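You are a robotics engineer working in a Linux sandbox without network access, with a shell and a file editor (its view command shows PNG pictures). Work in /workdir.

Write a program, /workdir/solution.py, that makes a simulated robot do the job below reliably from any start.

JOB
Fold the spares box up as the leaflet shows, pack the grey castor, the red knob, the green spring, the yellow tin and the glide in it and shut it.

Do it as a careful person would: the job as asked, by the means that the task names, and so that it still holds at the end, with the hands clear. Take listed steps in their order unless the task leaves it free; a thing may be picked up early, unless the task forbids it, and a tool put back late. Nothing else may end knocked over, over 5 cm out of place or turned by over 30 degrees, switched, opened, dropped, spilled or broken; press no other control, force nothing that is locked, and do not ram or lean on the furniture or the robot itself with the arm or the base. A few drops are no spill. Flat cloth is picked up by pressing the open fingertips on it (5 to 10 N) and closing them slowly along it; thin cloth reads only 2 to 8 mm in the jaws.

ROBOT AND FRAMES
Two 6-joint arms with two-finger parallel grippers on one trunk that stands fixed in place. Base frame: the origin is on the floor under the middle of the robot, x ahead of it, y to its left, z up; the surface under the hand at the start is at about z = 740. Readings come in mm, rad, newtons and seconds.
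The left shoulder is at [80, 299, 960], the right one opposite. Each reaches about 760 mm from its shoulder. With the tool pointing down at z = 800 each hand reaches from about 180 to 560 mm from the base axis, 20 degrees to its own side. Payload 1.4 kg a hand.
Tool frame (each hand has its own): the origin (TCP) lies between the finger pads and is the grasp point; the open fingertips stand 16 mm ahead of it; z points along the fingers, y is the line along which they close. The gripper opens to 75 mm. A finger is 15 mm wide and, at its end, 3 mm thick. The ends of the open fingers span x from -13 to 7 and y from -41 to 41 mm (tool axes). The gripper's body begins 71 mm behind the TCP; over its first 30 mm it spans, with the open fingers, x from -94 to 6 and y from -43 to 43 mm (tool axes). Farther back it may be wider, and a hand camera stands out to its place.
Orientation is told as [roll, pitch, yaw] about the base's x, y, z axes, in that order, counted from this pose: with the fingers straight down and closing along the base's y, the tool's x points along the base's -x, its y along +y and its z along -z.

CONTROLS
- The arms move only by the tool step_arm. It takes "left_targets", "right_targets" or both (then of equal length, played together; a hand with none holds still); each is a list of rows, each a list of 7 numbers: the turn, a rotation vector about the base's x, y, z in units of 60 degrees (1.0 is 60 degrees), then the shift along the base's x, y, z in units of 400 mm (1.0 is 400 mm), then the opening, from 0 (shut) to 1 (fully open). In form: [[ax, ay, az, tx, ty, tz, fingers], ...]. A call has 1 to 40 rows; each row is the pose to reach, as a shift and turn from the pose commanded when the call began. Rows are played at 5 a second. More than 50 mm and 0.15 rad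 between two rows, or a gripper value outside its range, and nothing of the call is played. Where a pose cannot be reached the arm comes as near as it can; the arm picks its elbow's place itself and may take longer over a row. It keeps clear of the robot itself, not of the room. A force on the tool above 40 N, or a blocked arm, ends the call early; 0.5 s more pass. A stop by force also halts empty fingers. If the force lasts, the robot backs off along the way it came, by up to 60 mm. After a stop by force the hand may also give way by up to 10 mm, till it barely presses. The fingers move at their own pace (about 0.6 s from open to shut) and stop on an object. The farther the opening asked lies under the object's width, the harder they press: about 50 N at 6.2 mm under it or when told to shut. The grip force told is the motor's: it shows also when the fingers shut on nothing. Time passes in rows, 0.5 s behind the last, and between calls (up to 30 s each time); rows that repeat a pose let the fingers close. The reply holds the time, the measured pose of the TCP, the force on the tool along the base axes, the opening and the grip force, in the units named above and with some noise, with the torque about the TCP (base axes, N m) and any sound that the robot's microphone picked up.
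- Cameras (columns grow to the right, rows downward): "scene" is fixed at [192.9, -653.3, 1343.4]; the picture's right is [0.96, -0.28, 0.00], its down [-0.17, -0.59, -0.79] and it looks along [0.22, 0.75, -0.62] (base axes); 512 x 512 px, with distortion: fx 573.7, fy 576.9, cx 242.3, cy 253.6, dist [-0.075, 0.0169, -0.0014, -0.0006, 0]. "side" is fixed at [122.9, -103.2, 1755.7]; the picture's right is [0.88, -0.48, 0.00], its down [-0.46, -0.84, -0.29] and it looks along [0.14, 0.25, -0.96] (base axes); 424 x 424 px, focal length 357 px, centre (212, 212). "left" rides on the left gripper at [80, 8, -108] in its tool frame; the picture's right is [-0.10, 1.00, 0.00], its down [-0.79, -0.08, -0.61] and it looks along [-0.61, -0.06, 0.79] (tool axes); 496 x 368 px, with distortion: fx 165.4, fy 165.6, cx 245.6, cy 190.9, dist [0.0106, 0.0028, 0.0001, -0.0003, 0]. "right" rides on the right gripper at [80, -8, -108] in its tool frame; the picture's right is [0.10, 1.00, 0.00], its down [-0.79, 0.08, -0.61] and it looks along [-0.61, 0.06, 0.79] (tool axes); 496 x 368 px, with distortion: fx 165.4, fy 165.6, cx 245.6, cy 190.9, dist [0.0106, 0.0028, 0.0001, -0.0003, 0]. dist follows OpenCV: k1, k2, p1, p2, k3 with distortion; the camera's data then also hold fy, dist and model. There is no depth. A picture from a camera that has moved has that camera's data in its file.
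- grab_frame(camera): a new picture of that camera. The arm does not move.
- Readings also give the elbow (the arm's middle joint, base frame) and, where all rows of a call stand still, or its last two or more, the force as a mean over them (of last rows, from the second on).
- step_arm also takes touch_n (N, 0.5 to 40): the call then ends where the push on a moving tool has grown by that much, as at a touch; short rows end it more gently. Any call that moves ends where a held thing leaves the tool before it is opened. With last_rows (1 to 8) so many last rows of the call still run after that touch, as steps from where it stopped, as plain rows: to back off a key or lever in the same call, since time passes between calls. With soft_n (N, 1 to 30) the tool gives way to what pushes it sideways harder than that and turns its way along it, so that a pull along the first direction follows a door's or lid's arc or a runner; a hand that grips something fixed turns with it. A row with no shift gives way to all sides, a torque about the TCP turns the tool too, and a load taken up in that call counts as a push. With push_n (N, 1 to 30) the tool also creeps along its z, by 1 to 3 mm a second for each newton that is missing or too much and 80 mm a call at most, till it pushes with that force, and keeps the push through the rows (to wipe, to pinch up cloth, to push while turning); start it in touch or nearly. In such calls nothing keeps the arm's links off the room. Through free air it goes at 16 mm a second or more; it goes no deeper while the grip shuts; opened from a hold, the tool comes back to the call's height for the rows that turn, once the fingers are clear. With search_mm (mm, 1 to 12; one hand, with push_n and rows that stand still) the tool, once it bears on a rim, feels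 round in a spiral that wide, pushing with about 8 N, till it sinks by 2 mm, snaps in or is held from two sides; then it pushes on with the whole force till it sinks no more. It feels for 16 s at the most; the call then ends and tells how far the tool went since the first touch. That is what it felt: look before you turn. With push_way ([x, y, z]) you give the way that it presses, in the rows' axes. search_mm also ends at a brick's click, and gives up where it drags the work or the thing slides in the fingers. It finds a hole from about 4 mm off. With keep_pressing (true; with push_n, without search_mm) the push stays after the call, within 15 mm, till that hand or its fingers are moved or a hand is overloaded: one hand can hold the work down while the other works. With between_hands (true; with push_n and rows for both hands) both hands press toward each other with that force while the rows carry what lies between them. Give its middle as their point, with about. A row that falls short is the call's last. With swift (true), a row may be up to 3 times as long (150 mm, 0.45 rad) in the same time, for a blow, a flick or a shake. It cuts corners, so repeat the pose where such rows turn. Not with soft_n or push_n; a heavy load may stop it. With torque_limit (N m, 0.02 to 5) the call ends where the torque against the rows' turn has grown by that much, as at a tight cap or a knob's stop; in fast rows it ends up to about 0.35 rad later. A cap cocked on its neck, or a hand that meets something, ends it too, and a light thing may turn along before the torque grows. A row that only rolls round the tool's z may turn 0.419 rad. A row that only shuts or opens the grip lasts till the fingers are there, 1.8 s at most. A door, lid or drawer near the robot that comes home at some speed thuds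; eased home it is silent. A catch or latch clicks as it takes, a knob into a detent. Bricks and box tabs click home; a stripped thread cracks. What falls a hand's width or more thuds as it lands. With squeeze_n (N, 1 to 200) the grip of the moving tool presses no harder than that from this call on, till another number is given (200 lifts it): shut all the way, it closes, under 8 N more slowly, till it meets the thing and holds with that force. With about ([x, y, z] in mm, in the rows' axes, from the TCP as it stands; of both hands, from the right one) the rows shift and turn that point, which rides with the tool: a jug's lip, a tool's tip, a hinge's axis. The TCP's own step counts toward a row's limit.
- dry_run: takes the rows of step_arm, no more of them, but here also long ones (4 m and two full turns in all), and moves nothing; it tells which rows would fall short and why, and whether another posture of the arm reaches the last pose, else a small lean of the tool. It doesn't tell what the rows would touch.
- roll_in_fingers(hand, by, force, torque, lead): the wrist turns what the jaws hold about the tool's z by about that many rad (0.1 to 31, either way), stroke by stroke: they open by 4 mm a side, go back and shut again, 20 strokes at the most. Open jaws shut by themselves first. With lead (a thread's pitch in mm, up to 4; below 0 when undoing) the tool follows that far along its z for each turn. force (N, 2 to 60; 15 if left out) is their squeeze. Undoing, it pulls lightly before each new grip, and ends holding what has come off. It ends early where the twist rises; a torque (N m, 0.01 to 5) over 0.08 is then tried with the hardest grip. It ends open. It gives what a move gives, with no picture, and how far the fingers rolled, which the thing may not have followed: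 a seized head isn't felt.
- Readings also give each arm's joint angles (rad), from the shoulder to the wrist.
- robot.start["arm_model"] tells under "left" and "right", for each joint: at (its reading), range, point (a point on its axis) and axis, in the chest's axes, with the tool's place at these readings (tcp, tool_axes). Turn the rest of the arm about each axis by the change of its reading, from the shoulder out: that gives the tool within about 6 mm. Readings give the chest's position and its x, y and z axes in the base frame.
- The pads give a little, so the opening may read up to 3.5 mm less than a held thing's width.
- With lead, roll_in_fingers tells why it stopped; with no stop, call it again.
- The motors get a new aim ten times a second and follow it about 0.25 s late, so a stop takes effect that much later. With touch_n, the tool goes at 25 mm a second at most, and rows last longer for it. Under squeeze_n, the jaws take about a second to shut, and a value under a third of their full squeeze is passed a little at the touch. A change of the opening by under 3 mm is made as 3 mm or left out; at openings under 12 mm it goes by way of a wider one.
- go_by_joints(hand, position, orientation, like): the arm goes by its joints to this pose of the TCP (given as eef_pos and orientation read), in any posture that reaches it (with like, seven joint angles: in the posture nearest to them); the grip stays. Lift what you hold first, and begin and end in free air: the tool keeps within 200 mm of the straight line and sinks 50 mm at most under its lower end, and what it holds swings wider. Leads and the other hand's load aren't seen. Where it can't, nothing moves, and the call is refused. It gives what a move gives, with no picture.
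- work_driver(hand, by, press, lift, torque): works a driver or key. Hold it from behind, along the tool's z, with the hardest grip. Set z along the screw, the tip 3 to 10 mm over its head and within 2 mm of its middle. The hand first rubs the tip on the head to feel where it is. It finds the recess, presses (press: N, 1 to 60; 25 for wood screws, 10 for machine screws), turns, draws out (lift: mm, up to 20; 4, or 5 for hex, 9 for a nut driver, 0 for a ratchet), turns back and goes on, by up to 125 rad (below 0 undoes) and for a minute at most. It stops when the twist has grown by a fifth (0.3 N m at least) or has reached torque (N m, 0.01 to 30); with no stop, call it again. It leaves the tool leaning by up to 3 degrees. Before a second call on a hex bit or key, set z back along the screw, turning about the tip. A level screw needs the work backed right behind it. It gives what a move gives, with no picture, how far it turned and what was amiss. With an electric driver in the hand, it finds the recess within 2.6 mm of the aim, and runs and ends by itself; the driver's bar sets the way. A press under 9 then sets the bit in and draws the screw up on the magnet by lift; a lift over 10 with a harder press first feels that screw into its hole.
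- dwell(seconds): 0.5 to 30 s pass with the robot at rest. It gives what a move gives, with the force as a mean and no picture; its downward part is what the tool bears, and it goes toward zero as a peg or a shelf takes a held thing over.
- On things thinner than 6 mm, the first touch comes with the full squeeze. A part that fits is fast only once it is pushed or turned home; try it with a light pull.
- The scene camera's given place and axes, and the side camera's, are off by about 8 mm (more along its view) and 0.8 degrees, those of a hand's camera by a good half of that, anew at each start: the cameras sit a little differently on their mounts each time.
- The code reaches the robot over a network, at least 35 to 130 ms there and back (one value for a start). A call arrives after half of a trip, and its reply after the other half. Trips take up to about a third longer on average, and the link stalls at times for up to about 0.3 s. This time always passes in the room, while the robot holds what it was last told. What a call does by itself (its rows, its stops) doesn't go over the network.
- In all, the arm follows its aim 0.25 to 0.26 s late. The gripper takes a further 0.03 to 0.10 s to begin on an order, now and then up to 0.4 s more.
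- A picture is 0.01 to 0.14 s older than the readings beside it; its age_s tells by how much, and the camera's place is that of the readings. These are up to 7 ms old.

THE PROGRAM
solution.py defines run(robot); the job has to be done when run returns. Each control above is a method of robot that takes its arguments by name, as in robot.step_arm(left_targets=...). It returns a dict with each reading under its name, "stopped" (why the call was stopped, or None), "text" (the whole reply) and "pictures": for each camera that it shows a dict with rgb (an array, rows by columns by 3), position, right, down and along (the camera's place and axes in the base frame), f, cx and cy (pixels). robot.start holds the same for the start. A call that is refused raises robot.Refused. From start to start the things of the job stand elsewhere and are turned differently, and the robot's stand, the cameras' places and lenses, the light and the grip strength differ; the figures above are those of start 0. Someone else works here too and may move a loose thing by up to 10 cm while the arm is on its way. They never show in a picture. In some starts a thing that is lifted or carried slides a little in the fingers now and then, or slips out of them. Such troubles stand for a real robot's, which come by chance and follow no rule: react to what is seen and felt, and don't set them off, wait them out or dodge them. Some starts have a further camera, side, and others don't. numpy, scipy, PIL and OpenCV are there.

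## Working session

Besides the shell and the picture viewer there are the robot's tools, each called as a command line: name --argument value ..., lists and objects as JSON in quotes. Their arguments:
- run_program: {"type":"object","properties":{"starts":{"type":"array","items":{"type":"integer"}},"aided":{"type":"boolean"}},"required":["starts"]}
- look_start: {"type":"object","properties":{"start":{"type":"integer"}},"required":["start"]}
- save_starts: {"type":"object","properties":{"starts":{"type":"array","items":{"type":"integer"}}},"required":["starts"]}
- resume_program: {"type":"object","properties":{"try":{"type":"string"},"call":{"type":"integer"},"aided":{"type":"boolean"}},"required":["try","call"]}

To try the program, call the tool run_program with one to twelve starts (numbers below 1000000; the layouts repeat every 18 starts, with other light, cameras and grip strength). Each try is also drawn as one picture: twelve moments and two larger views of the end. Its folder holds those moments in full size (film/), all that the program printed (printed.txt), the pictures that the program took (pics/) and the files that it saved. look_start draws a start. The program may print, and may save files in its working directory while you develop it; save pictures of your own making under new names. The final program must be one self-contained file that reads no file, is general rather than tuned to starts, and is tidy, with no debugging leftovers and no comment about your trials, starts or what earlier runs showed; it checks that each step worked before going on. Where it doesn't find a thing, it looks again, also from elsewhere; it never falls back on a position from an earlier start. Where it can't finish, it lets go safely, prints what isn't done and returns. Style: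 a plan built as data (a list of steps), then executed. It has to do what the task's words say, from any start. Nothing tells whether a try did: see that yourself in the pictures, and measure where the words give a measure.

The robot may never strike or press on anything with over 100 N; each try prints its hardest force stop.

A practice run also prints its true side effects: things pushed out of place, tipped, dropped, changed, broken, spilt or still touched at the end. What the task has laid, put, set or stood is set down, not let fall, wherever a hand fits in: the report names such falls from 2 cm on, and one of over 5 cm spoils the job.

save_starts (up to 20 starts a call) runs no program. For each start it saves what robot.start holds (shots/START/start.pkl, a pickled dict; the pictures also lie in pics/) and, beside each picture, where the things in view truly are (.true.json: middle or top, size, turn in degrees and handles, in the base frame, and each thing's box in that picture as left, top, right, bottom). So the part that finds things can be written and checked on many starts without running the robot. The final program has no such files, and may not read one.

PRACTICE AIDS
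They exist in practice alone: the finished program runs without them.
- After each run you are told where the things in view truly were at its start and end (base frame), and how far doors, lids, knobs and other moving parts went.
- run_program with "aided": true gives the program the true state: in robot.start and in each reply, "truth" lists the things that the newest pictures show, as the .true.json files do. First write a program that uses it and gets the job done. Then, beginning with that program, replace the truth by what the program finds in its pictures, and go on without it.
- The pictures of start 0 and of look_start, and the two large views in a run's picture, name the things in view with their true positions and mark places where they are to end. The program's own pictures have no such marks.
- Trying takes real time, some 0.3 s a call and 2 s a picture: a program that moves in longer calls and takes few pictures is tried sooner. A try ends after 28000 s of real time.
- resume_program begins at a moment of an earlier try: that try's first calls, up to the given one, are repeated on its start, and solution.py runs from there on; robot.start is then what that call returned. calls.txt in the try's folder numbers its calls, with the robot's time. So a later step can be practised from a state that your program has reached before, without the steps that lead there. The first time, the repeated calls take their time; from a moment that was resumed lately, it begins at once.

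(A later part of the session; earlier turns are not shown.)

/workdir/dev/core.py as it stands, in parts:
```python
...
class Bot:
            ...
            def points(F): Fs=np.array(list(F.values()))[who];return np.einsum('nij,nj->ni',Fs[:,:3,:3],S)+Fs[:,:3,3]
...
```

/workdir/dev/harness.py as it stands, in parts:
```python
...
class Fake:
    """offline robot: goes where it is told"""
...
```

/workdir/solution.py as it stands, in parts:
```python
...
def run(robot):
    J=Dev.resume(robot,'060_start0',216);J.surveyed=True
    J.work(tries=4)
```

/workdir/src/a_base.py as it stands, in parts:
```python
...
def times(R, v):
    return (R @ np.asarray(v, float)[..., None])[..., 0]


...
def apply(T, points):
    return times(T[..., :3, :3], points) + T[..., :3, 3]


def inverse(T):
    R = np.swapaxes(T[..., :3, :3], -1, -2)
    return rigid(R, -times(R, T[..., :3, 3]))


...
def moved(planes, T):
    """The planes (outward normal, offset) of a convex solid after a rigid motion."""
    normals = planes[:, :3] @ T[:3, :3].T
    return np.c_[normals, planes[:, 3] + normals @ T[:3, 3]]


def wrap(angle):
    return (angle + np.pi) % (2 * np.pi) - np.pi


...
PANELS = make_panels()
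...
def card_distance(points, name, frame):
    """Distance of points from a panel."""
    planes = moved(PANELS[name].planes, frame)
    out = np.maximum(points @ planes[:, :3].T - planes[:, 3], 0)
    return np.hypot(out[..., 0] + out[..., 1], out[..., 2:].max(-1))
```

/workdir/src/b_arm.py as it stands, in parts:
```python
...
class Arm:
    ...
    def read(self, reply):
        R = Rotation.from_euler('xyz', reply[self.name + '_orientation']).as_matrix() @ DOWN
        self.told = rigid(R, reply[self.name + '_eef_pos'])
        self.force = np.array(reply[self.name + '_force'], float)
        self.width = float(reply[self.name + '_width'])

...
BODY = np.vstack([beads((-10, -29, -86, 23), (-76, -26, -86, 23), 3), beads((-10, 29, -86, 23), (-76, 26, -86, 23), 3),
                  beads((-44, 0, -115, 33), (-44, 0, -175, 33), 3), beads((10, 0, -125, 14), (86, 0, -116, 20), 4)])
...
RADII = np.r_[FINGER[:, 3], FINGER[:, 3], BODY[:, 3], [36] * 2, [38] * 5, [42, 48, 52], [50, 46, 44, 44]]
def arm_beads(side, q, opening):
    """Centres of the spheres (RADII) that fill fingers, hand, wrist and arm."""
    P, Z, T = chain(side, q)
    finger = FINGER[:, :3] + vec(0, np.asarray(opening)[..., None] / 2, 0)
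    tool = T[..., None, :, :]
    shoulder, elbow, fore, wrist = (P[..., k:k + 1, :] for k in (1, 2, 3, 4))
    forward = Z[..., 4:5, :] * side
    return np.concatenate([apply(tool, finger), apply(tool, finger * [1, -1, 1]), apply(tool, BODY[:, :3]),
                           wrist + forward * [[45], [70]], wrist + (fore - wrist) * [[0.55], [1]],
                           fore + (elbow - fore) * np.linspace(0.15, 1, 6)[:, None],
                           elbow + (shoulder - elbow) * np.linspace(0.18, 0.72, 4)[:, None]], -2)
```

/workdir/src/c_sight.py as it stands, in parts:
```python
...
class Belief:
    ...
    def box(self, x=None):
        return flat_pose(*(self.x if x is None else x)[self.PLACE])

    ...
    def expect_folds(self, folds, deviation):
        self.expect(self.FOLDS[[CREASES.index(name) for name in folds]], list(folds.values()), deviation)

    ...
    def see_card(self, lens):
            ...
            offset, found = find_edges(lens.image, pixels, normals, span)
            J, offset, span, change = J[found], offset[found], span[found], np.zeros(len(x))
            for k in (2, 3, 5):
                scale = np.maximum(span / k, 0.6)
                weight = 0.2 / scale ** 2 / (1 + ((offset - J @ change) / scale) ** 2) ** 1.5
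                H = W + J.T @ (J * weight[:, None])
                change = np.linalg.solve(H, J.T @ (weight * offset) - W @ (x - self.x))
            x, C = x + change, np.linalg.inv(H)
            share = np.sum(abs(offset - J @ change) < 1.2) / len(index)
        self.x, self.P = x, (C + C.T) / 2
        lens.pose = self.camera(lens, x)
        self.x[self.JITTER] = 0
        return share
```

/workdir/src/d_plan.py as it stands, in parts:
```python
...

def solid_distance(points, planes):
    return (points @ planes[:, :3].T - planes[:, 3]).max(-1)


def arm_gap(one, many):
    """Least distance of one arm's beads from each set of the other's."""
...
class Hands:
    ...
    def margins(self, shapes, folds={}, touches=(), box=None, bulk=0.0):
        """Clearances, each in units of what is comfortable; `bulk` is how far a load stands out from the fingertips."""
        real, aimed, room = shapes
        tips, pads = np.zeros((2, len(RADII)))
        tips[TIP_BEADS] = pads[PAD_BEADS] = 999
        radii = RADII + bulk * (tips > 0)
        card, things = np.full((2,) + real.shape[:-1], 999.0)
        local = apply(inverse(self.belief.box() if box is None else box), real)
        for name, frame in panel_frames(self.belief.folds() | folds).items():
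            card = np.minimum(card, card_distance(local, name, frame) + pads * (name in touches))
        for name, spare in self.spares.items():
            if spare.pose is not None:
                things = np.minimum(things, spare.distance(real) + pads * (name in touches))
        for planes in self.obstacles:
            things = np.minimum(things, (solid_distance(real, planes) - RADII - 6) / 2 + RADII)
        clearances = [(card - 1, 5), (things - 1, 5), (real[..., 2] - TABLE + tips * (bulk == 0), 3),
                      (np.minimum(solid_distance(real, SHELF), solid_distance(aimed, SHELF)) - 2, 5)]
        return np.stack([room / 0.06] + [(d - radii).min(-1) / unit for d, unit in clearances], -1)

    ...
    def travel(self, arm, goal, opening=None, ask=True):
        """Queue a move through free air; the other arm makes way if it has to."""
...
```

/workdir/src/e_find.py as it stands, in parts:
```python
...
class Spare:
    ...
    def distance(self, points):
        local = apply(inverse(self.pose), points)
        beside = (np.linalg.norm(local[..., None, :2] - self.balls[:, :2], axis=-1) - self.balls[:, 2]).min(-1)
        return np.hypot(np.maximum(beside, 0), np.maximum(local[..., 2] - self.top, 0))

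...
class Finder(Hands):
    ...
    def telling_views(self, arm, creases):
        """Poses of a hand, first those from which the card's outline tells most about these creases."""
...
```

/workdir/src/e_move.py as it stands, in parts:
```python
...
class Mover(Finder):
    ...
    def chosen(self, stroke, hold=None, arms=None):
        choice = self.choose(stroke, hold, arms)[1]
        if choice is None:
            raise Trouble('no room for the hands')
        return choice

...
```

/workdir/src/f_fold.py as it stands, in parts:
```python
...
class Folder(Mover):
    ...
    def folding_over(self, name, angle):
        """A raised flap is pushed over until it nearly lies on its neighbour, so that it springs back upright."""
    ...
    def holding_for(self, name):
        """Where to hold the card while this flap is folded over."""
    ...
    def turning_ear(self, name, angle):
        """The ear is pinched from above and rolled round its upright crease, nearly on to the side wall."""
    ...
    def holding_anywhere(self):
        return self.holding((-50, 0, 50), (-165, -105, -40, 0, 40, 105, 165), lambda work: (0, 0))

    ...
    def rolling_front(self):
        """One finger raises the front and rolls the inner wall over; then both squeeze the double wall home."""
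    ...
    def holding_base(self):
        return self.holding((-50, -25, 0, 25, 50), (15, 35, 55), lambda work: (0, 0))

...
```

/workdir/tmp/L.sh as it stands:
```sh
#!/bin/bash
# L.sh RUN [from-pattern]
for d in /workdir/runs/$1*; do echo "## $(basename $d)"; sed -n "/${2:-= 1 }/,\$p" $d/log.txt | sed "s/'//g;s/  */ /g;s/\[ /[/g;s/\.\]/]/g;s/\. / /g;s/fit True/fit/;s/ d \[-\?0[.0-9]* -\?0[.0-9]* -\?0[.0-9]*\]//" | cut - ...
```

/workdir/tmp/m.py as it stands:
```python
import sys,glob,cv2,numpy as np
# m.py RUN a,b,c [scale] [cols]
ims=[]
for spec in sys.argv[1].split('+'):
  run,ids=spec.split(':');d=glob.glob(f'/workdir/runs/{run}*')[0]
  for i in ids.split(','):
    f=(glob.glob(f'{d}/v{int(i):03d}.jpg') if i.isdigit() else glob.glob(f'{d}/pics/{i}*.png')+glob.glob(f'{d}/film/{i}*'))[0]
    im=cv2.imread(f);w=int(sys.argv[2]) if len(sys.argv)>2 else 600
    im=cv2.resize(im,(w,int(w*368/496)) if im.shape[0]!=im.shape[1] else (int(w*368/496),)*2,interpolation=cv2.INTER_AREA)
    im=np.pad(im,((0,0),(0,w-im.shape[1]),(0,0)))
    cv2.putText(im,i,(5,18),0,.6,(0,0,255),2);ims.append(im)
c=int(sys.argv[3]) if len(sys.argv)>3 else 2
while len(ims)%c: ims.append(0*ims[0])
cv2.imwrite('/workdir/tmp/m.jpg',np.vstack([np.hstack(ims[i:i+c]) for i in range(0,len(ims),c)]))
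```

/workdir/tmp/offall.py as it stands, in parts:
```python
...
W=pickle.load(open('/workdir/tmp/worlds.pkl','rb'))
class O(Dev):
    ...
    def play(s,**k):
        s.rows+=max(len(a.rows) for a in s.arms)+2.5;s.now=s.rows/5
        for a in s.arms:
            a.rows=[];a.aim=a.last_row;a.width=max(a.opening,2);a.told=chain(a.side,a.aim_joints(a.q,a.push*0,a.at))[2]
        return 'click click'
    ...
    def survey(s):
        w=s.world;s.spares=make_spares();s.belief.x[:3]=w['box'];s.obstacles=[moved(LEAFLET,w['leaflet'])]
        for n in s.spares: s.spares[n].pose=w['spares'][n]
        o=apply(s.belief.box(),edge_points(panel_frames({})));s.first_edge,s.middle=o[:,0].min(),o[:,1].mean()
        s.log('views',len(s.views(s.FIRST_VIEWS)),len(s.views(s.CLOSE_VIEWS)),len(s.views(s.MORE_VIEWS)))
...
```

```bash
cd /workdir; tmp/L.sh 061 '= 4 ' | grep -v -E '^[0-9]+ (view|hold|fit \[[0-9]+\] \[(0.[89]|1))' 
```

```text
## 061_start0
216 ===== 4 turn the far front ear in t=553
216 room 1 386,-2,-7:0.8 2s
216 choose turning_ear 1.29 right [41 -1 0] [0 40 45 0 -28] 2.7s
223 ear [104 -111 33] plan [104 -114 33] w2.2 [0 0 0] F [0 -1 -2] 
225 ear [77 -40 34] plan [84 -34 33] w2.9 [2 1 0] F [-2 1 0] 
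233 fit [230, 233] [1.00, 0.95] d [-1.5 0.7 -0.7]
233 B 384 -1 -7.6 Lbe=-33 Lfe=-32 Lside=86 Rbe=-11 Rfe=93 Rside=87 inner=4 top=6
235 T 385 4 -7.0 Lfe=-33 Lside=86 Rfe=86 Rside=86 top=11
235 ===== 5 turn the far back ear in t=613
235 room 1 384,-1,-8:1.3 2s
235 choose turning_ear 1.79 left [36 -1 0] [-50 -40 -45 0 28] 1.6s
242 ear [103 106 33] plan [103 109 33] w2.2 [0 0 0] F [3 -1 -1] 
244 ear [63 62 34] plan [85 39 33] w4.6 [2 -1 0] F [-1 -4 -2] 
253 fit [250, 253] [0.84, 0.99] d [-4.2 2.8 4.9]
253 B 380 2 -2.7 Lbe=-33 Lfe=-32 Lside=86 Rbe=93 Rfe=93 Rside=87 inner=4 top=6
255 T 380 7 -2.0 Lbe=-33 Rbe=78 Rside=83
255 ===== 6 turn the near front ear in t=680
255 room 1 380,2,-3:1.7 17s
255 choose turning_ear 0.75 right [41 -1 0] [0 0 -45 0 -28] 3.5s
262 ear [-119 -109 33] plan [-118 -108 33] w2.2 [0 0 0] F [0 -2 -4] 
263 ear [-63 -98 34] plan [-63 -97 33] w2.1 [1 1 0] F [0 0 2] 
271 fit [268, 271] [1.00, 0.83]
271 B 379 2 -2.5 Lbe=-33 Lfe=22 Lside=86 Rbe=93 Rfe=92 Rside=86 inner=4 top=6
273 T 380 7 -2.0 Lfe=21 Lside=86 Rbe=78 Rfe=86 Rside=83 top=11
273 room 1 379,2,-2:1.2 3s
273 choose turning_ear 1.72 right [41 1 0] [0 105 0 0 -28] 3.7s
279 fit [279] [0.59] d [-0.1 0 -0 ]
280 ear [-83 -112 32] plan [-82 -111 33] w2.1 [0 0 0] F [1 1 -2] 
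281 ear [-85 -34 31] plan [-84 -34 33] w2.1 [-2 1 0] F [-3 -3 0] 
289 fit [286, 289] [0.84, 0.99] d [-0.5 0.6 -0 ]
289 B 379 2 -2.5 Lbe=-33 Lfe=93 Lside=86 Rbe=93 Rfe=91 Rside=86 inner=4 top=6
291 T 379 7 -2.0 Lbe=-33 Lside=86 Rbe=78
291 ===== 7 turn the near back ear in t=819
291 room 1 379,2,-3:1.7 10s
291 choose turning_ear 0.75 left [41 -1 0] [0 0 45 0 28] 3.3s
298 ear [-120 109 32] plan [-119 108 33] w2.2 [0 0 0] F [0 1 -3] 
299 ear [-63 98 32] plan [-63 97 33] w2.1 [1 -1 0] F [-1 -1 1] 
307 fit [304, 307] [0.84, 0.99] d [-0.2 0.3 0 ]
307 B 379 2 -2.5 Lbe=23 Lfe=93 Lside=86 Rbe=93 Rfe=91 Rside=86 inner=4 top=7
309 T 379 7 -2.0 Lbe=22 Lside=87 Rbe=78
309 room 1 379,2,-2:1.2 1s
309 choose turning_ear 1.7 left [41 1 0] [0 -105 0 0 28] 1.4s
316 ear [-82 110 32] plan [-80 111 33] w2.1 [0 0 0] F [1 0 -1] 
317 ear [-85 36 31] plan [-84 34 33] w2.1 [-2 -1 0] F [-4 1 0] 
325 fit [322, 325] [0.99, 0.84]
325 B 378 2 -2.5 Lbe=93 Lfe=93 Lside=86 Rbe=93 Rfe=91 Rside=86 inner=5 top=6
327 T 378 7 -2.0 Lbe=91 Lfe=91 Lside=87 Rbe=78 Rfe=86 Rside=83 top=11
327 ===== 8 raise the front and roll the inner wall in till its tabs click t=941
327 room 1 378,2,-2:1.2 2s
327 choose rolling_front 1.21 right [0 1 0] [-25 15 45 0 -28] 2.3s
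333 fit [333] [0.60] d [0.3 0.2 0 ]
335 rolled [-1 -69 25] plan [0 -73 10] w19.4 [0 0 -2] F [5 4 -9] 
343 fit [340, 343] [0.99, 0.81] d [3 -0.4 -0.4]
343 B 381 1 -2.8 Lbe=93 Lfe=93 Lside=86 Rbe=93 Rfe=90 Rside=86 front=46 inner=43 top=45
345 T 382 6 -2.0 inner=31 Lbe=91 Lfe=90 Lside=87 Rbe=76
345 room 1 381,1,-3:1.2 4s
345 choose rolling_front 1.21 right [0 1 0] [-25 15 45 0 -28] 3.6s
345 route left None 0.4s
352 fit [352] [0.77] d [0.1 -0.1 -0 ]
354 rolled [-4 -100 33] plan [0 -73 10] w10.4 [0 0 -2] F [2 5 -16] 
362 fit [359, 362] [0.96, 0.81] d [1.5 -0.5 -0.1]
362 B 383 1 -2.9 Lbe=93 Lfe=93 Lside=86 Rbe=92 Rfe=89 Rside=86 front=19 inner=46 top=47
364 T 383 6 -2.0 inner=31 Lbe=91 Lfe=90 Lside=87 Rbe=75
364 room 1 383,1,-3:1.2 3s
364 choose rolling_front 1.21 right [0 1 0] [-25 15 45 0 -28] 3.7s
364 route left None 0.4s
371 fit [371] [0.79] d [0.4 -0.1 -0 ]
373 rolled [-4 -77 14] plan [0 -73 10] w0.0 [0 0 -2] F [2 3 -3] 
381 fit [378, 381] [0.95, 0.85] d [2 -0.8 -0.3]
381 B 385 -1 -3.3 Lbe=93 Lfe=93 Lside=86 Rbe=92 Rfe=88 Rside=86 front=29 inner=49 top=48
383 T 386 5 -3.0 inner=31 Lbe=91 Lfe=92 Lside=85 Rbe=74
383 room 1 385,-1,-3:1.2 3s
383 choose rolling_front 1.22 right [0 1 0] [-25 15 45 0 -28] 3.2s
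383 route left None 0.4s
390 fit [390] [0.78] d [-0.2 -0.3 0 ]
392 rolled [-3 -76 13] plan [0 -73 10] w0.0 [0 0 -2] F [0 0 -4] 
400 fit [397, 400] [0.92, 0.78] d [1.8 0.4 -0.2]
400 B 387 -1 -3.5 Lbe=93 Lfe=93 Lside=86 Rbe=91 Rfe=88 Rside=86 front=43 inner=44 top=44
402 T 387 4 -3.0 inner=31 Lbe=91 Lfe=92 Lside=85 Rbe=72
402 FAILED
410 END 387 4 -3.0 front=24 inner=31 Lbe=91 top=70
```

```bash
cd /workdir; python3 tmp/m.py 061_start0:322,325,340,343 760; head -3 runs/061_start0/calls.txt; ls runs/061_start0/pics | sed -n 1,4p; ls runs/061_start0/film
```

```text
1 3.5 s step_arm
2 6.0 s step_arm
3 6.1 s grab_frame
255_side.json
255_side.png
258_left.json
258_left.png
00_0s.png
01_43s.png
02_117s.png
03_170s.png
04_302s.png
05_426s.png
06_647s.png
07_819s.png
08_942s.png
09_1058s.png
10_1193s.png
11_1207s.png
```

View /workdir/tmp/m.jpg

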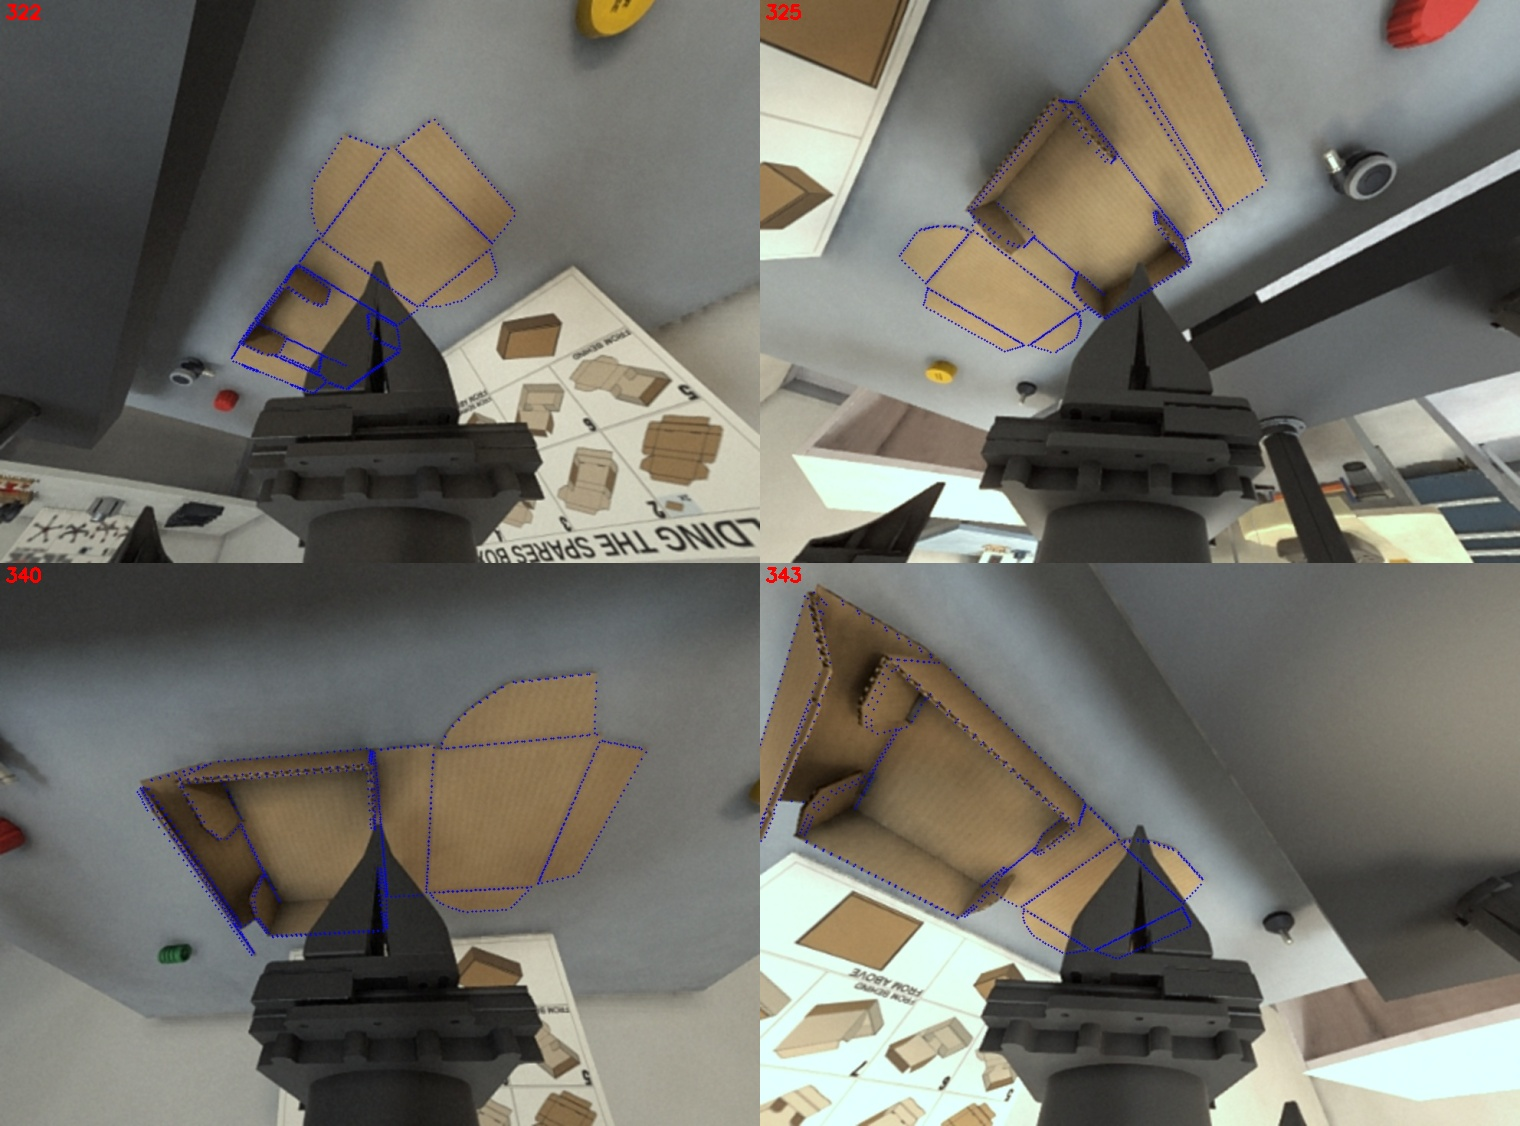

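```bash
cd /workdir; export OMP_NUM_THREADS=1 OPENBLAS_NUM_THREADS=1
cat > tmp/r6.py <<'E'
import sys; sys.path.insert(0,'/workdir/tmp')
from offall import *
import cProfile,pstats
J=O(Fake());J.world=W[4];J.survey();J.belief.x[:3]=400,-15,0;J.spares['red knob'].pose=None
J.belief.expect_folds({'right side':88,'left side':14},1)
def f():
    J.chosen(J.folding_over('left side',152),J.holding_for('left side'))
    J.belief.expect_folds({'right side':88,'left side':88,'left front ear':-22},1)
    J.chosen(J.turning_ear('left front ear',90),J.holding_anywhere())
    J.chosen(J.rolling_front(),J.holding_base())
    for a in J.arms: J.travel(a,J.telling_views(a,['left side'])[0]);J.play()
cProfile.run('f()','tmp/prof');pstats.Stats('tmp/prof').sort_stats('tottime').print_stats(14)
E
python3 tmp/r6.py | cut -c1-150 | grep -v '^$'; python3 tmp/m.py 061_start0:279,333+060_start0:117,119 700
```

```text
0 views 6 6 6
0 choose folding_over 2.9 right [  0. -90.   0. -20.] [ 25.  30. -45.   0. -28.] 2.7s
0 choose turning_ear 3.11 left [41.  1.  8.] [   0. -165.  -90.  -20.   28.] 2.1s
0 choose rolling_front 1.02 right [0. 1. 0.] [-25.  15.  45.   0. -28.] 2.8s
0   view left 169 [  0  80 136] 0 1.4s
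0   view right 106 [   0 -160  206] 0 0.9s
Fri Dec 25 16:06:59 2026    tmp/prof
         1856545 function calls (1856502 primitive calls) in 10.145 seconds
   Ordered by: internal time
   List reduced from 387 to 14 due to restriction <14>
   ncalls  tottime  percall  cumtime  percall filename:lineno(function)
    74603    3.427    0.000    3.427    0.000 {method 'reduce' of 'numpy.ufunc' objects}
     3300    1.387    0.000    3.753    0.001 /workdir/src/a_base.py:198(card_distance)
     5571    0.904    0.000    0.906    0.000 /workdir/src/a_base.py:53(times)
    28050    0.738    0.000    0.946    0.000 /workdir/src/c_sight.py:71(hit)
      768    0.374    0.000    1.505    0.002 /workdir/src/e_find.py:112(distance)
     9350    0.268    0.000    0.322    0.000 /workdir/src/c_sight.py:22(warp)
       10    0.250    0.025    7.169    0.717 /workdir/src/d_plan.py:157(rate)
     2248    0.247    0.000    0.315    0.000 /workdir/src/d_plan.py:44(arm_gap)
    31350    0.166    0.000    0.618    0.000 /workdir/src/a_base.py:94(moved)
      192    0.142    0.001    6.225    0.032 /workdir/src/d_plan.py:138(margins)
   173956    0.121    0.000    0.121    0.000 {built-in method numpy.array}
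     3670    0.116    0.000    1.011    0.000 /workdir/src/a_base.py:67(apply)
```

View /workdir/tmp/m.jpg

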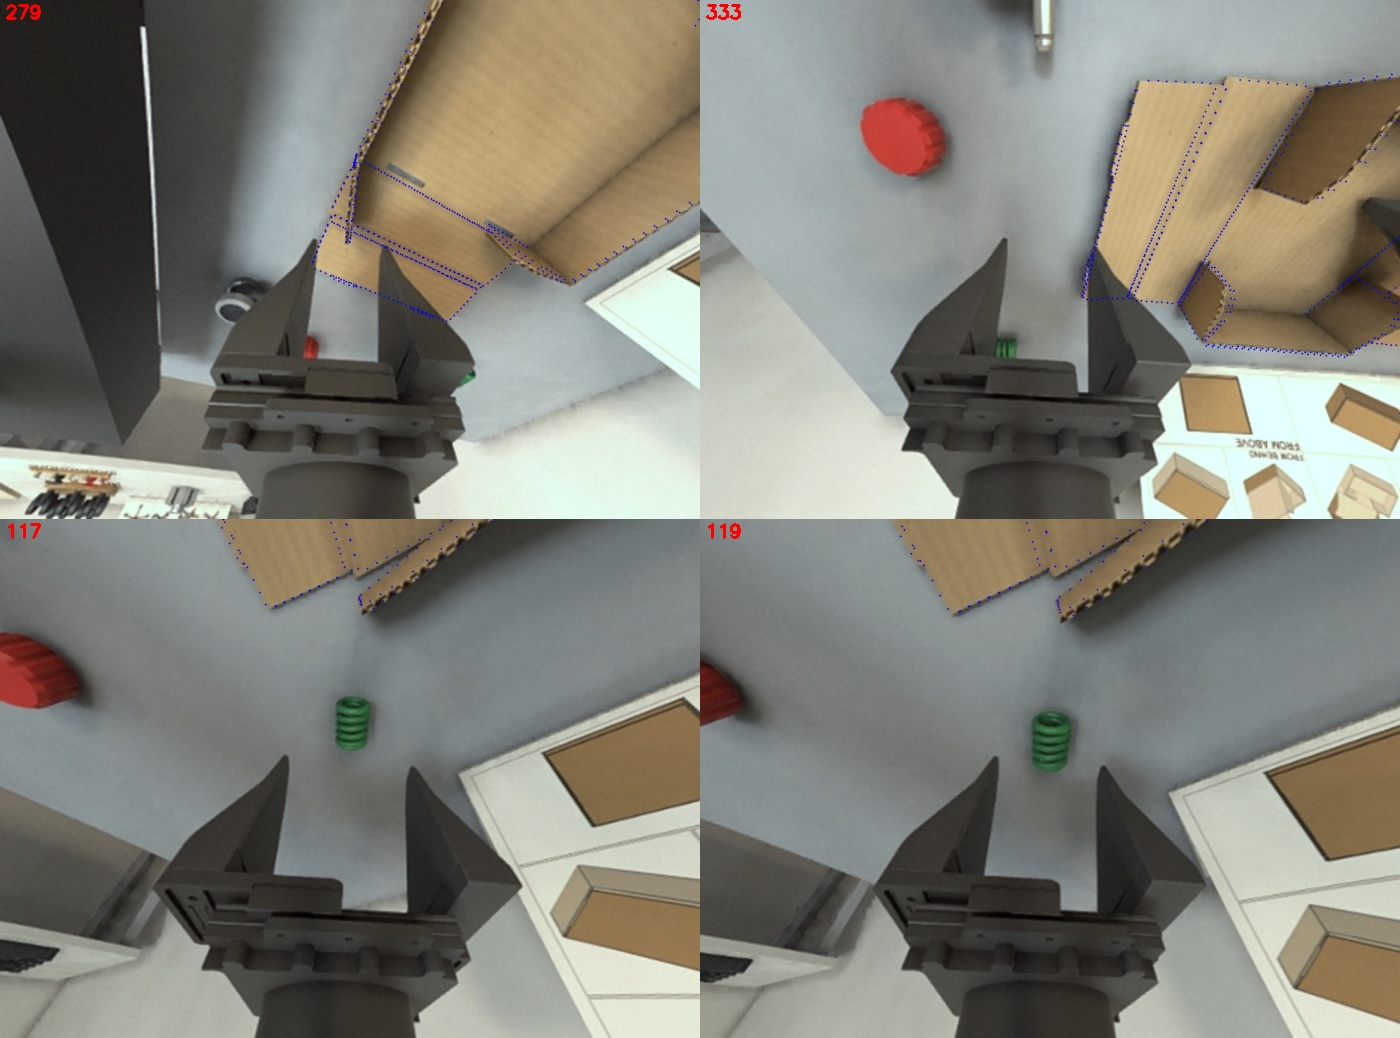

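```bash
cd /workdir; export OMP_NUM_THREADS=1 OPENBLAS_NUM_THREADS=1
python3 - <<'E'
def sub(p,*pairs):
    p='src/'+p if '/' not in p else p
    s=open(p).read()
    for a,b in zip(pairs[::2],pairs[1::2]):
        assert a in s,(p,a)
        s=s.replace(a,b)
    open(p,'w').write(s)
open('tmp/ed.py','w').write('''def sub(p,*pairs):
    p='/workdir/src/'+p if '/' not in p else '/workdir/'+p
    s=open(p).read()
    for a,b in zip(pairs[::2],pairs[1::2]):
        assert a in s,(p,a)
        s=s.replace(a,b)
    open(p,'w').write(s)
def between(p,a,b,new):
    p='/workdir/src/'+p if '/' not in p else '/workdir/'+p
    s=open(p).read();i=s.index(a);j=s.index(b,i) if b else len(s)
    open(p,'w').write(s[:i]+new+s[j:])
''')
sub('a_base.py','''    return (R @ np.asarray(v, float)[..., None])[..., 0]''','''    v = np.asarray(v, float)
    return v @ R.T if R.ndim == 2 else (R @ v[..., None])[..., 0]''',
'''    planes = moved(PANELS[name].planes, frame)
    out = np.maximum(points @ planes[:, :3].T - planes[:, 3], 0)
    return np.hypot(out[..., 0] + out[..., 1], out[..., 2:].max(-1))''','''    out = np.maximum(beyond(points, moved(PANELS[name].planes, frame)), 0)
    return np.sqrt((out[0] + out[1]) ** 2 + out[2:].max(0) ** 2)''',
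'''def wrap(angle):
    return (angle + np.pi) % (2 * np.pi) - np.pi
''','''def beyond(points, planes):
    """For each plane, how far the points lie outside it."""
    planes = planes.astype(points.dtype)
    return (planes[:, :3] @ points.reshape(-1, 3).T - planes[:, 3:]).reshape(len(planes), *points.shape[:-1])


def solid_distance(points, planes):
    return beyond(points, planes).max(0)
''',"    return np.c_[normals, planes[:, 3] + normals @ T[:3, 3]]","    return np.hstack([normals, planes[:, 3:] + normals @ T[:3, 3:]])")
sub('d_plan.py','''def solid_distance(points, planes):
    return (points @ planes[:, :3].T - planes[:, 3]).max(-1)


''','',"local = apply(inverse(self.belief.box() if box is None else box), real)","local = np.float32(apply(inverse(self.belief.box() if box is None else box), real))",
"card, things = np.full((2,) + real.shape[:-1], 999.0)","card, things = np.full((2,) + real.shape[:-1], 999, np.float32)",
"tips, pads = np.zeros((2, len(RADII)))","tips, pads = np.zeros((2, len(RADII)), np.float32)")
sub('e_find.py','''        local = apply(inverse(self.pose), points)
        beside = (np.linalg.norm(local[..., None, :2] - self.balls[:, :2], axis=-1) - self.balls[:, 2]).min(-1)
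        return np.hypot(np.maximum(beside, 0), np.maximum(local[..., 2] - self.top, 0))''','''        x, y, z = beyond(points, moved(np.eye(3, 4), self.pose))
        beside = np.min([np.sqrt((x - a) ** 2 + (y - b) ** 2) - radius for a, b, radius in self.balls], 0)
        return np.sqrt(np.maximum(beside, 0) ** 2 + np.maximum(z - self.top, 0) ** 2)''')
sub('b_arm.py','''    tool = T[..., None, :, :]
''','''    tool = np.concatenate([finger, finger * [1, -1, 1], np.broadcast_to(BODY[:, :3], finger.shape[:-2] + (len(BODY), 3))], -2)
''','''np.concatenate([apply(tool, finger), apply(tool, finger * [1, -1, 1]), apply(tool, BODY[:, :3]),''','''np.concatenate([tool @ np.swapaxes(T[..., :3, :3], -1, -2) + T[..., None, :3, 3],''')
sub('c_sight.py',"share = np.sum(abs(offset - J @ change) < 1.2) / len(index)","""tolerance = np.maximum(1.2, 1.8 * lens.focal[0] / apply(V, points[found])[:, 2])
            share = np.sum(abs(offset - J @ change) < tolerance) / len(index)""")
E
grep -n "wrap(" src/*.py; python3 tmp/r6.py | cut -c1-150 | grep -v '^$' | head -18
```

```text
0 views 6 6 6
0 choose folding_over 2.9 right [  0. -90.   0. -20.] [ 25.  30. -45.   0. -28.] 0.7s
0 choose turning_ear 3.11 left [41.  1.  8.] [   0. -165.  -90.  -20.   28.] 0.5s
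0 choose rolling_front 1.02 right [0. 1. 0.] [-25.  15.  45.   0. -28.] 1.0s
0   view left 169 [  0  80 136] 0 1.3s
0   view right 106 [   0 -160  206] 0 0.8s
Fri Dec 25 16:07:31 2026    tmp/prof
         1565097 function calls (1565054 primitive calls) in 4.488 seconds
   Ordered by: internal time
   List reduced from 389 to 14 due to restriction <14>
   ncalls  tottime  percall  cumtime  percall filename:lineno(function)
    28050    0.742    0.000    0.953    0.000 /workdir/src/c_sight.py:71(hit)
     2248    0.277    0.000    0.349    0.000 /workdir/src/d_plan.py:40(arm_gap)
    73835    0.274    0.000    0.274    0.000 {method 'reduce' of 'numpy.ufunc' objects}
     4644    0.271    0.000    0.280    0.000 /workdir/src/a_base.py:101(beyond)
     9350    0.270    0.000    0.323    0.000 /workdir/src/c_sight.py:22(warp)
       10    0.216    0.022    1.753    0.175 /workdir/src/d_plan.py:153(rate)
     3300    0.212    0.000    0.481    0.000 /workdir/src/a_base.py:205(card_distance)
```

```bash
cd /workdir && wc -l src/*.py dev/harness.py && cat src/a_base.py
```

```text
   208 src/a_base.py
   215 src/b_arm.py
   247 src/c_sight.py
   263 src/d_plan.py
   304 src/e_find.py
   326 src/e_move.py
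   270 src/f_fold.py
   130 src/g_lid.py
   206 src/h_job.py
   142 dev/harness.py
  2311 total
"""Folds the spares box as its leaflet shows, packs the five spares and shuts it.

Lengths are mm, forces N, angles of creases degrees. The box frame has its origin on the table
under the middle of the base, x towards a side wall and y towards the lid.
"""
import copy
import functools
import itertools
from dataclasses import dataclass, field, replace

import cv2
import numpy as np
from scipy.sparse.csgraph import dijkstra
from scipy.spatial.transform import Rotation

TABLE = 740.0
UP = np.array([0.0, 0.0, 1.0])
rad = np.radians


class Trouble(Exception):
    """A step did not go as planned."""


class NoRoom(Trouble):
    """No way was found for the hands to do something."""


# ---------------------------------------------------------------- geometry

def spin(axis, angle):
    """Rotation(s) about the x (0), y (1) or z (2) axis."""
    c, s = np.cos(angle), np.sin(angle)
    i, j = (axis + 1) % 3, (axis + 2) % 3
    R = np.zeros(np.shape(angle) + (3, 3))
    R[..., axis, axis] = 1
    R[..., i, i], R[..., i, j], R[..., j, i], R[..., j, j] = c, -s, s, c
    return R


def turn(vector):
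    return cv2.Rodrigues(np.array(vector, float))[0]


def rotvec(R):
    return Rotation.from_matrix(R).as_rotvec()


def vec(x, y, z):
    return np.stack(np.broadcast_arrays(x, y, z), -1).astype(float)


def times(R, v):
    v = np.asarray(v, float)
    return v @ R.T if R.ndim == 2 else (R @ v[..., None])[..., 0]


def rigid(R=np.eye(3), p=(0, 0, 0)):
    T = np.zeros(np.broadcast_shapes(R.shape[:-2], np.shape(p)[:-1]) + (4, 4))
    T[..., :3, :3], T[..., :3, 3], T[..., 3, 3] = R, p, 1
    return T


def shift(x, y, z):
    return rigid(p=vec(x, y, z))


def apply(T, points):
    return times(T[..., :3, :3], points) + T[..., :3, 3]


def inverse(T):
    R = np.swapaxes(T[..., :3, :3], -1, -2)
    return rigid(R, -times(R, T[..., :3, 3]))


def nudge(x):
    return rigid(turn(x[3:6]), x[:3])


def gap(A, B):
    """Distance and angle between two poses."""
    return np.linalg.norm(B[:3, 3] - A[:3, 3]), np.linalg.norm(rotvec(B[:3, :3] @ A[:3, :3].T))


def blend(A, B, u):
    R = turn(u * rotvec(B[:3, :3] @ A[:3, :3].T)) @ A[:3, :3]
    return rigid(R, A[:3, 3] + u * (B[:3, 3] - A[:3, 3]))


def flat_pose(x, y, yaw):
    return rigid(spin(2, yaw), vec(x, y, TABLE))


def moved(planes, T):
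    """The planes (outward normal, offset) of a convex solid after a rigid motion."""
    normals = planes[:, :3] @ T[:3, :3].T
    return np.hstack([normals, planes[:, 3:] + normals @ T[:3, 3:]])


def beyond(points, planes):
    """For each plane, how far the points lie outside it."""
    planes = planes.astype(points.dtype)
    return (planes[:, :3] @ points.reshape(-1, 3).T - planes[:, 3:]).reshape(len(planes), *points.shape[:-1])


def solid_distance(points, planes):
    return beyond(points, planes).max(0)


def grid(*axes):
    return np.array(list(itertools.product(*axes)), float)


# ---------------------------------------------------------------- the blank

HALF = 1.5   # half the thickness of the card
WALL = 53.0  # from the crease at a wall's foot to the one at its top


@dataclass
class Panel:
    """A convex piece of card; it lies `way` from its crease, which is `offset` from the origin."""
    parent: str
    way: tuple
    offset: float
    corners: np.ndarray

    def __post_init__(self):
        V = np.array(self.corners, float)
        if np.sum(V[:, 0] * np.roll(V[:, 1], -1) - V[:, 1] * np.roll(V[:, 0], -1)) < 0:
            V = V[::-1]
        self.corners = V
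        sides = np.roll(V, -1, 0) - V
        lengths = np.hypot(*sides.T)
        sides = sides / lengths[:, None]
        normals = vec(sides[:, 1], -sides[:, 0], 0)
        self.planes = np.vstack([[0, 0, 1, HALF], [0, 0, -1, HALF],
                                 np.c_[normals, np.sum(normals[:, :2] * V, 1)]])
        self.edge_points = np.array([[*(a + d * t), z, *d, 0] for a, d, n in zip(V, sides, lengths)
                                     for t in np.arange(min(5, n / 2), n - 1, 6) for z in (HALF, -HALF)])
        self.width = (V @ self.way).max() - self.offset
        self.length = np.ptp(V @ self.way[::-1])


def make_panels():
    def band(x0, y0, x1, y1):
        return [(x0, y0), (x1, y1), (-x1, y1), (-x0, y0)]

    panels = {'base': Panel('', (0, 0), 0, band(96.6, -76.5, 96.6, 76.5)),
              'front': Panel('base', (0, -1), 76.5, band(96.6, -76.5, 96.6, -129.5)),
              'top': Panel('front', (0, -1), 129.5, band(93.8, -129.5, 93.8, -136.6)),
              'inner': Panel('top', (0, -1), 136.6, band(93.8, -136.6, 90.9, -189.2)),
              'back': Panel('base', (0, 1), 76.5, band(96.6, 76.5, 96.6, 129.5)),
              'lid': Panel('back', (0, 1), 129.5, band(92.9, 129.5, 92.9, 273.4)),
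              'flap': Panel('lid', (0, 1), 272.5, band(87.2, 273.4, 75.4, 317.2))}
    tab = np.array([(36, -189.2), (36, -192.1), (68, -192.1), (68, -189.2)])
    side = np.array([(96.6, -73.3), (149.8, -73.3), (149.8, 73.3), (96.6, 73.3)])
    ear = np.array([(99.5, 73.3), (147.9, 73.3), (147.9, 113.9), (138, 133.7), (99.5, 133.7)])
    wing = np.array([(92.9, 135.5), (107, 141.3), (122, 157.7), (137, 185.3), (137, 248.7), (92.9, 266.2)])
    for s, name in ((1, 'right '), (-1, 'left ')):
        panels[name + 'tab'] = Panel('inner', (0, -1), 189.2, tab * [s, 1])
        panels[name + 'side'] = Panel('base', (s, 0), 96.6, side * [s, 1])
        panels[name + 'back ear'] = Panel(name + 'side', (0, 1), 73.3, ear * [s, 1])
        panels[name + 'front ear'] = Panel(name + 'side', (0, -1), 73.3, ear * [s, -1])
        panels[name + 'wing'] = Panel('lid', (s, 0), 92, wing * [s, 1])
    return panels


PANELS = make_panels()
CREASES = [name for name in PANELS if name != 'base' and not name.endswith('tab')]


def panel_frames(folds):
    """For each panel, the map from the flat blank (z = 0 in mid card) to the box frame."""
    frames = {'base': shift(0, 0, HALF)}
    for name, panel in list(PANELS.items())[1:]:
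        x, y = panel.way
        hinge = vec(x, y, 0) * panel.offset
        R = turn(vec(y, -x, 0) * rad(folds.get(name, 0.0)))
        frames[name] = frames[panel.parent] @ rigid(R, hinge - R @ hinge)
    return frames


def crease_frame(name):
    """On the flat blank: origin on the panel's crease, x along the panel, z up."""
    x = vec(*PANELS[name].way, 0)
    return rigid(np.c_[x, np.cross(UP, x), UP], x * PANELS[name].offset)


def rest_after(fold):
    """The angle that a crease springs back to."""
    return max(0.0, 0.59 * (fold - 15.5), fold - 69)


def crease_moment(name, angle, rest):
    """N mm to hold a crease, which now rests at `rest`, at this angle."""
    farthest = min(max(rest, 0) / 0.59 + 15.5, max(rest, 0) + 69)
    share = np.clip((angle - rest) / (farthest - rest), 0, 1)
    ears = np.interp(angle, [130, 150], [0, 230]) if name.endswith('side') else 0  # their roots meet the walls
    share *= 0.5 if name in ('top', 'inner') else 1
    return PANELS[name].length * (1.5 + 0.0116 * max(angle, farthest)) * share + ears


def card_distance(points, name, frame):
    """Distance of points from a panel."""
    out = np.maximum(beyond(points, moved(PANELS[name].planes, frame)), 0)
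    return np.sqrt((out[0] + out[1]) ** 2 + out[2:].max(0) ** 2)
```

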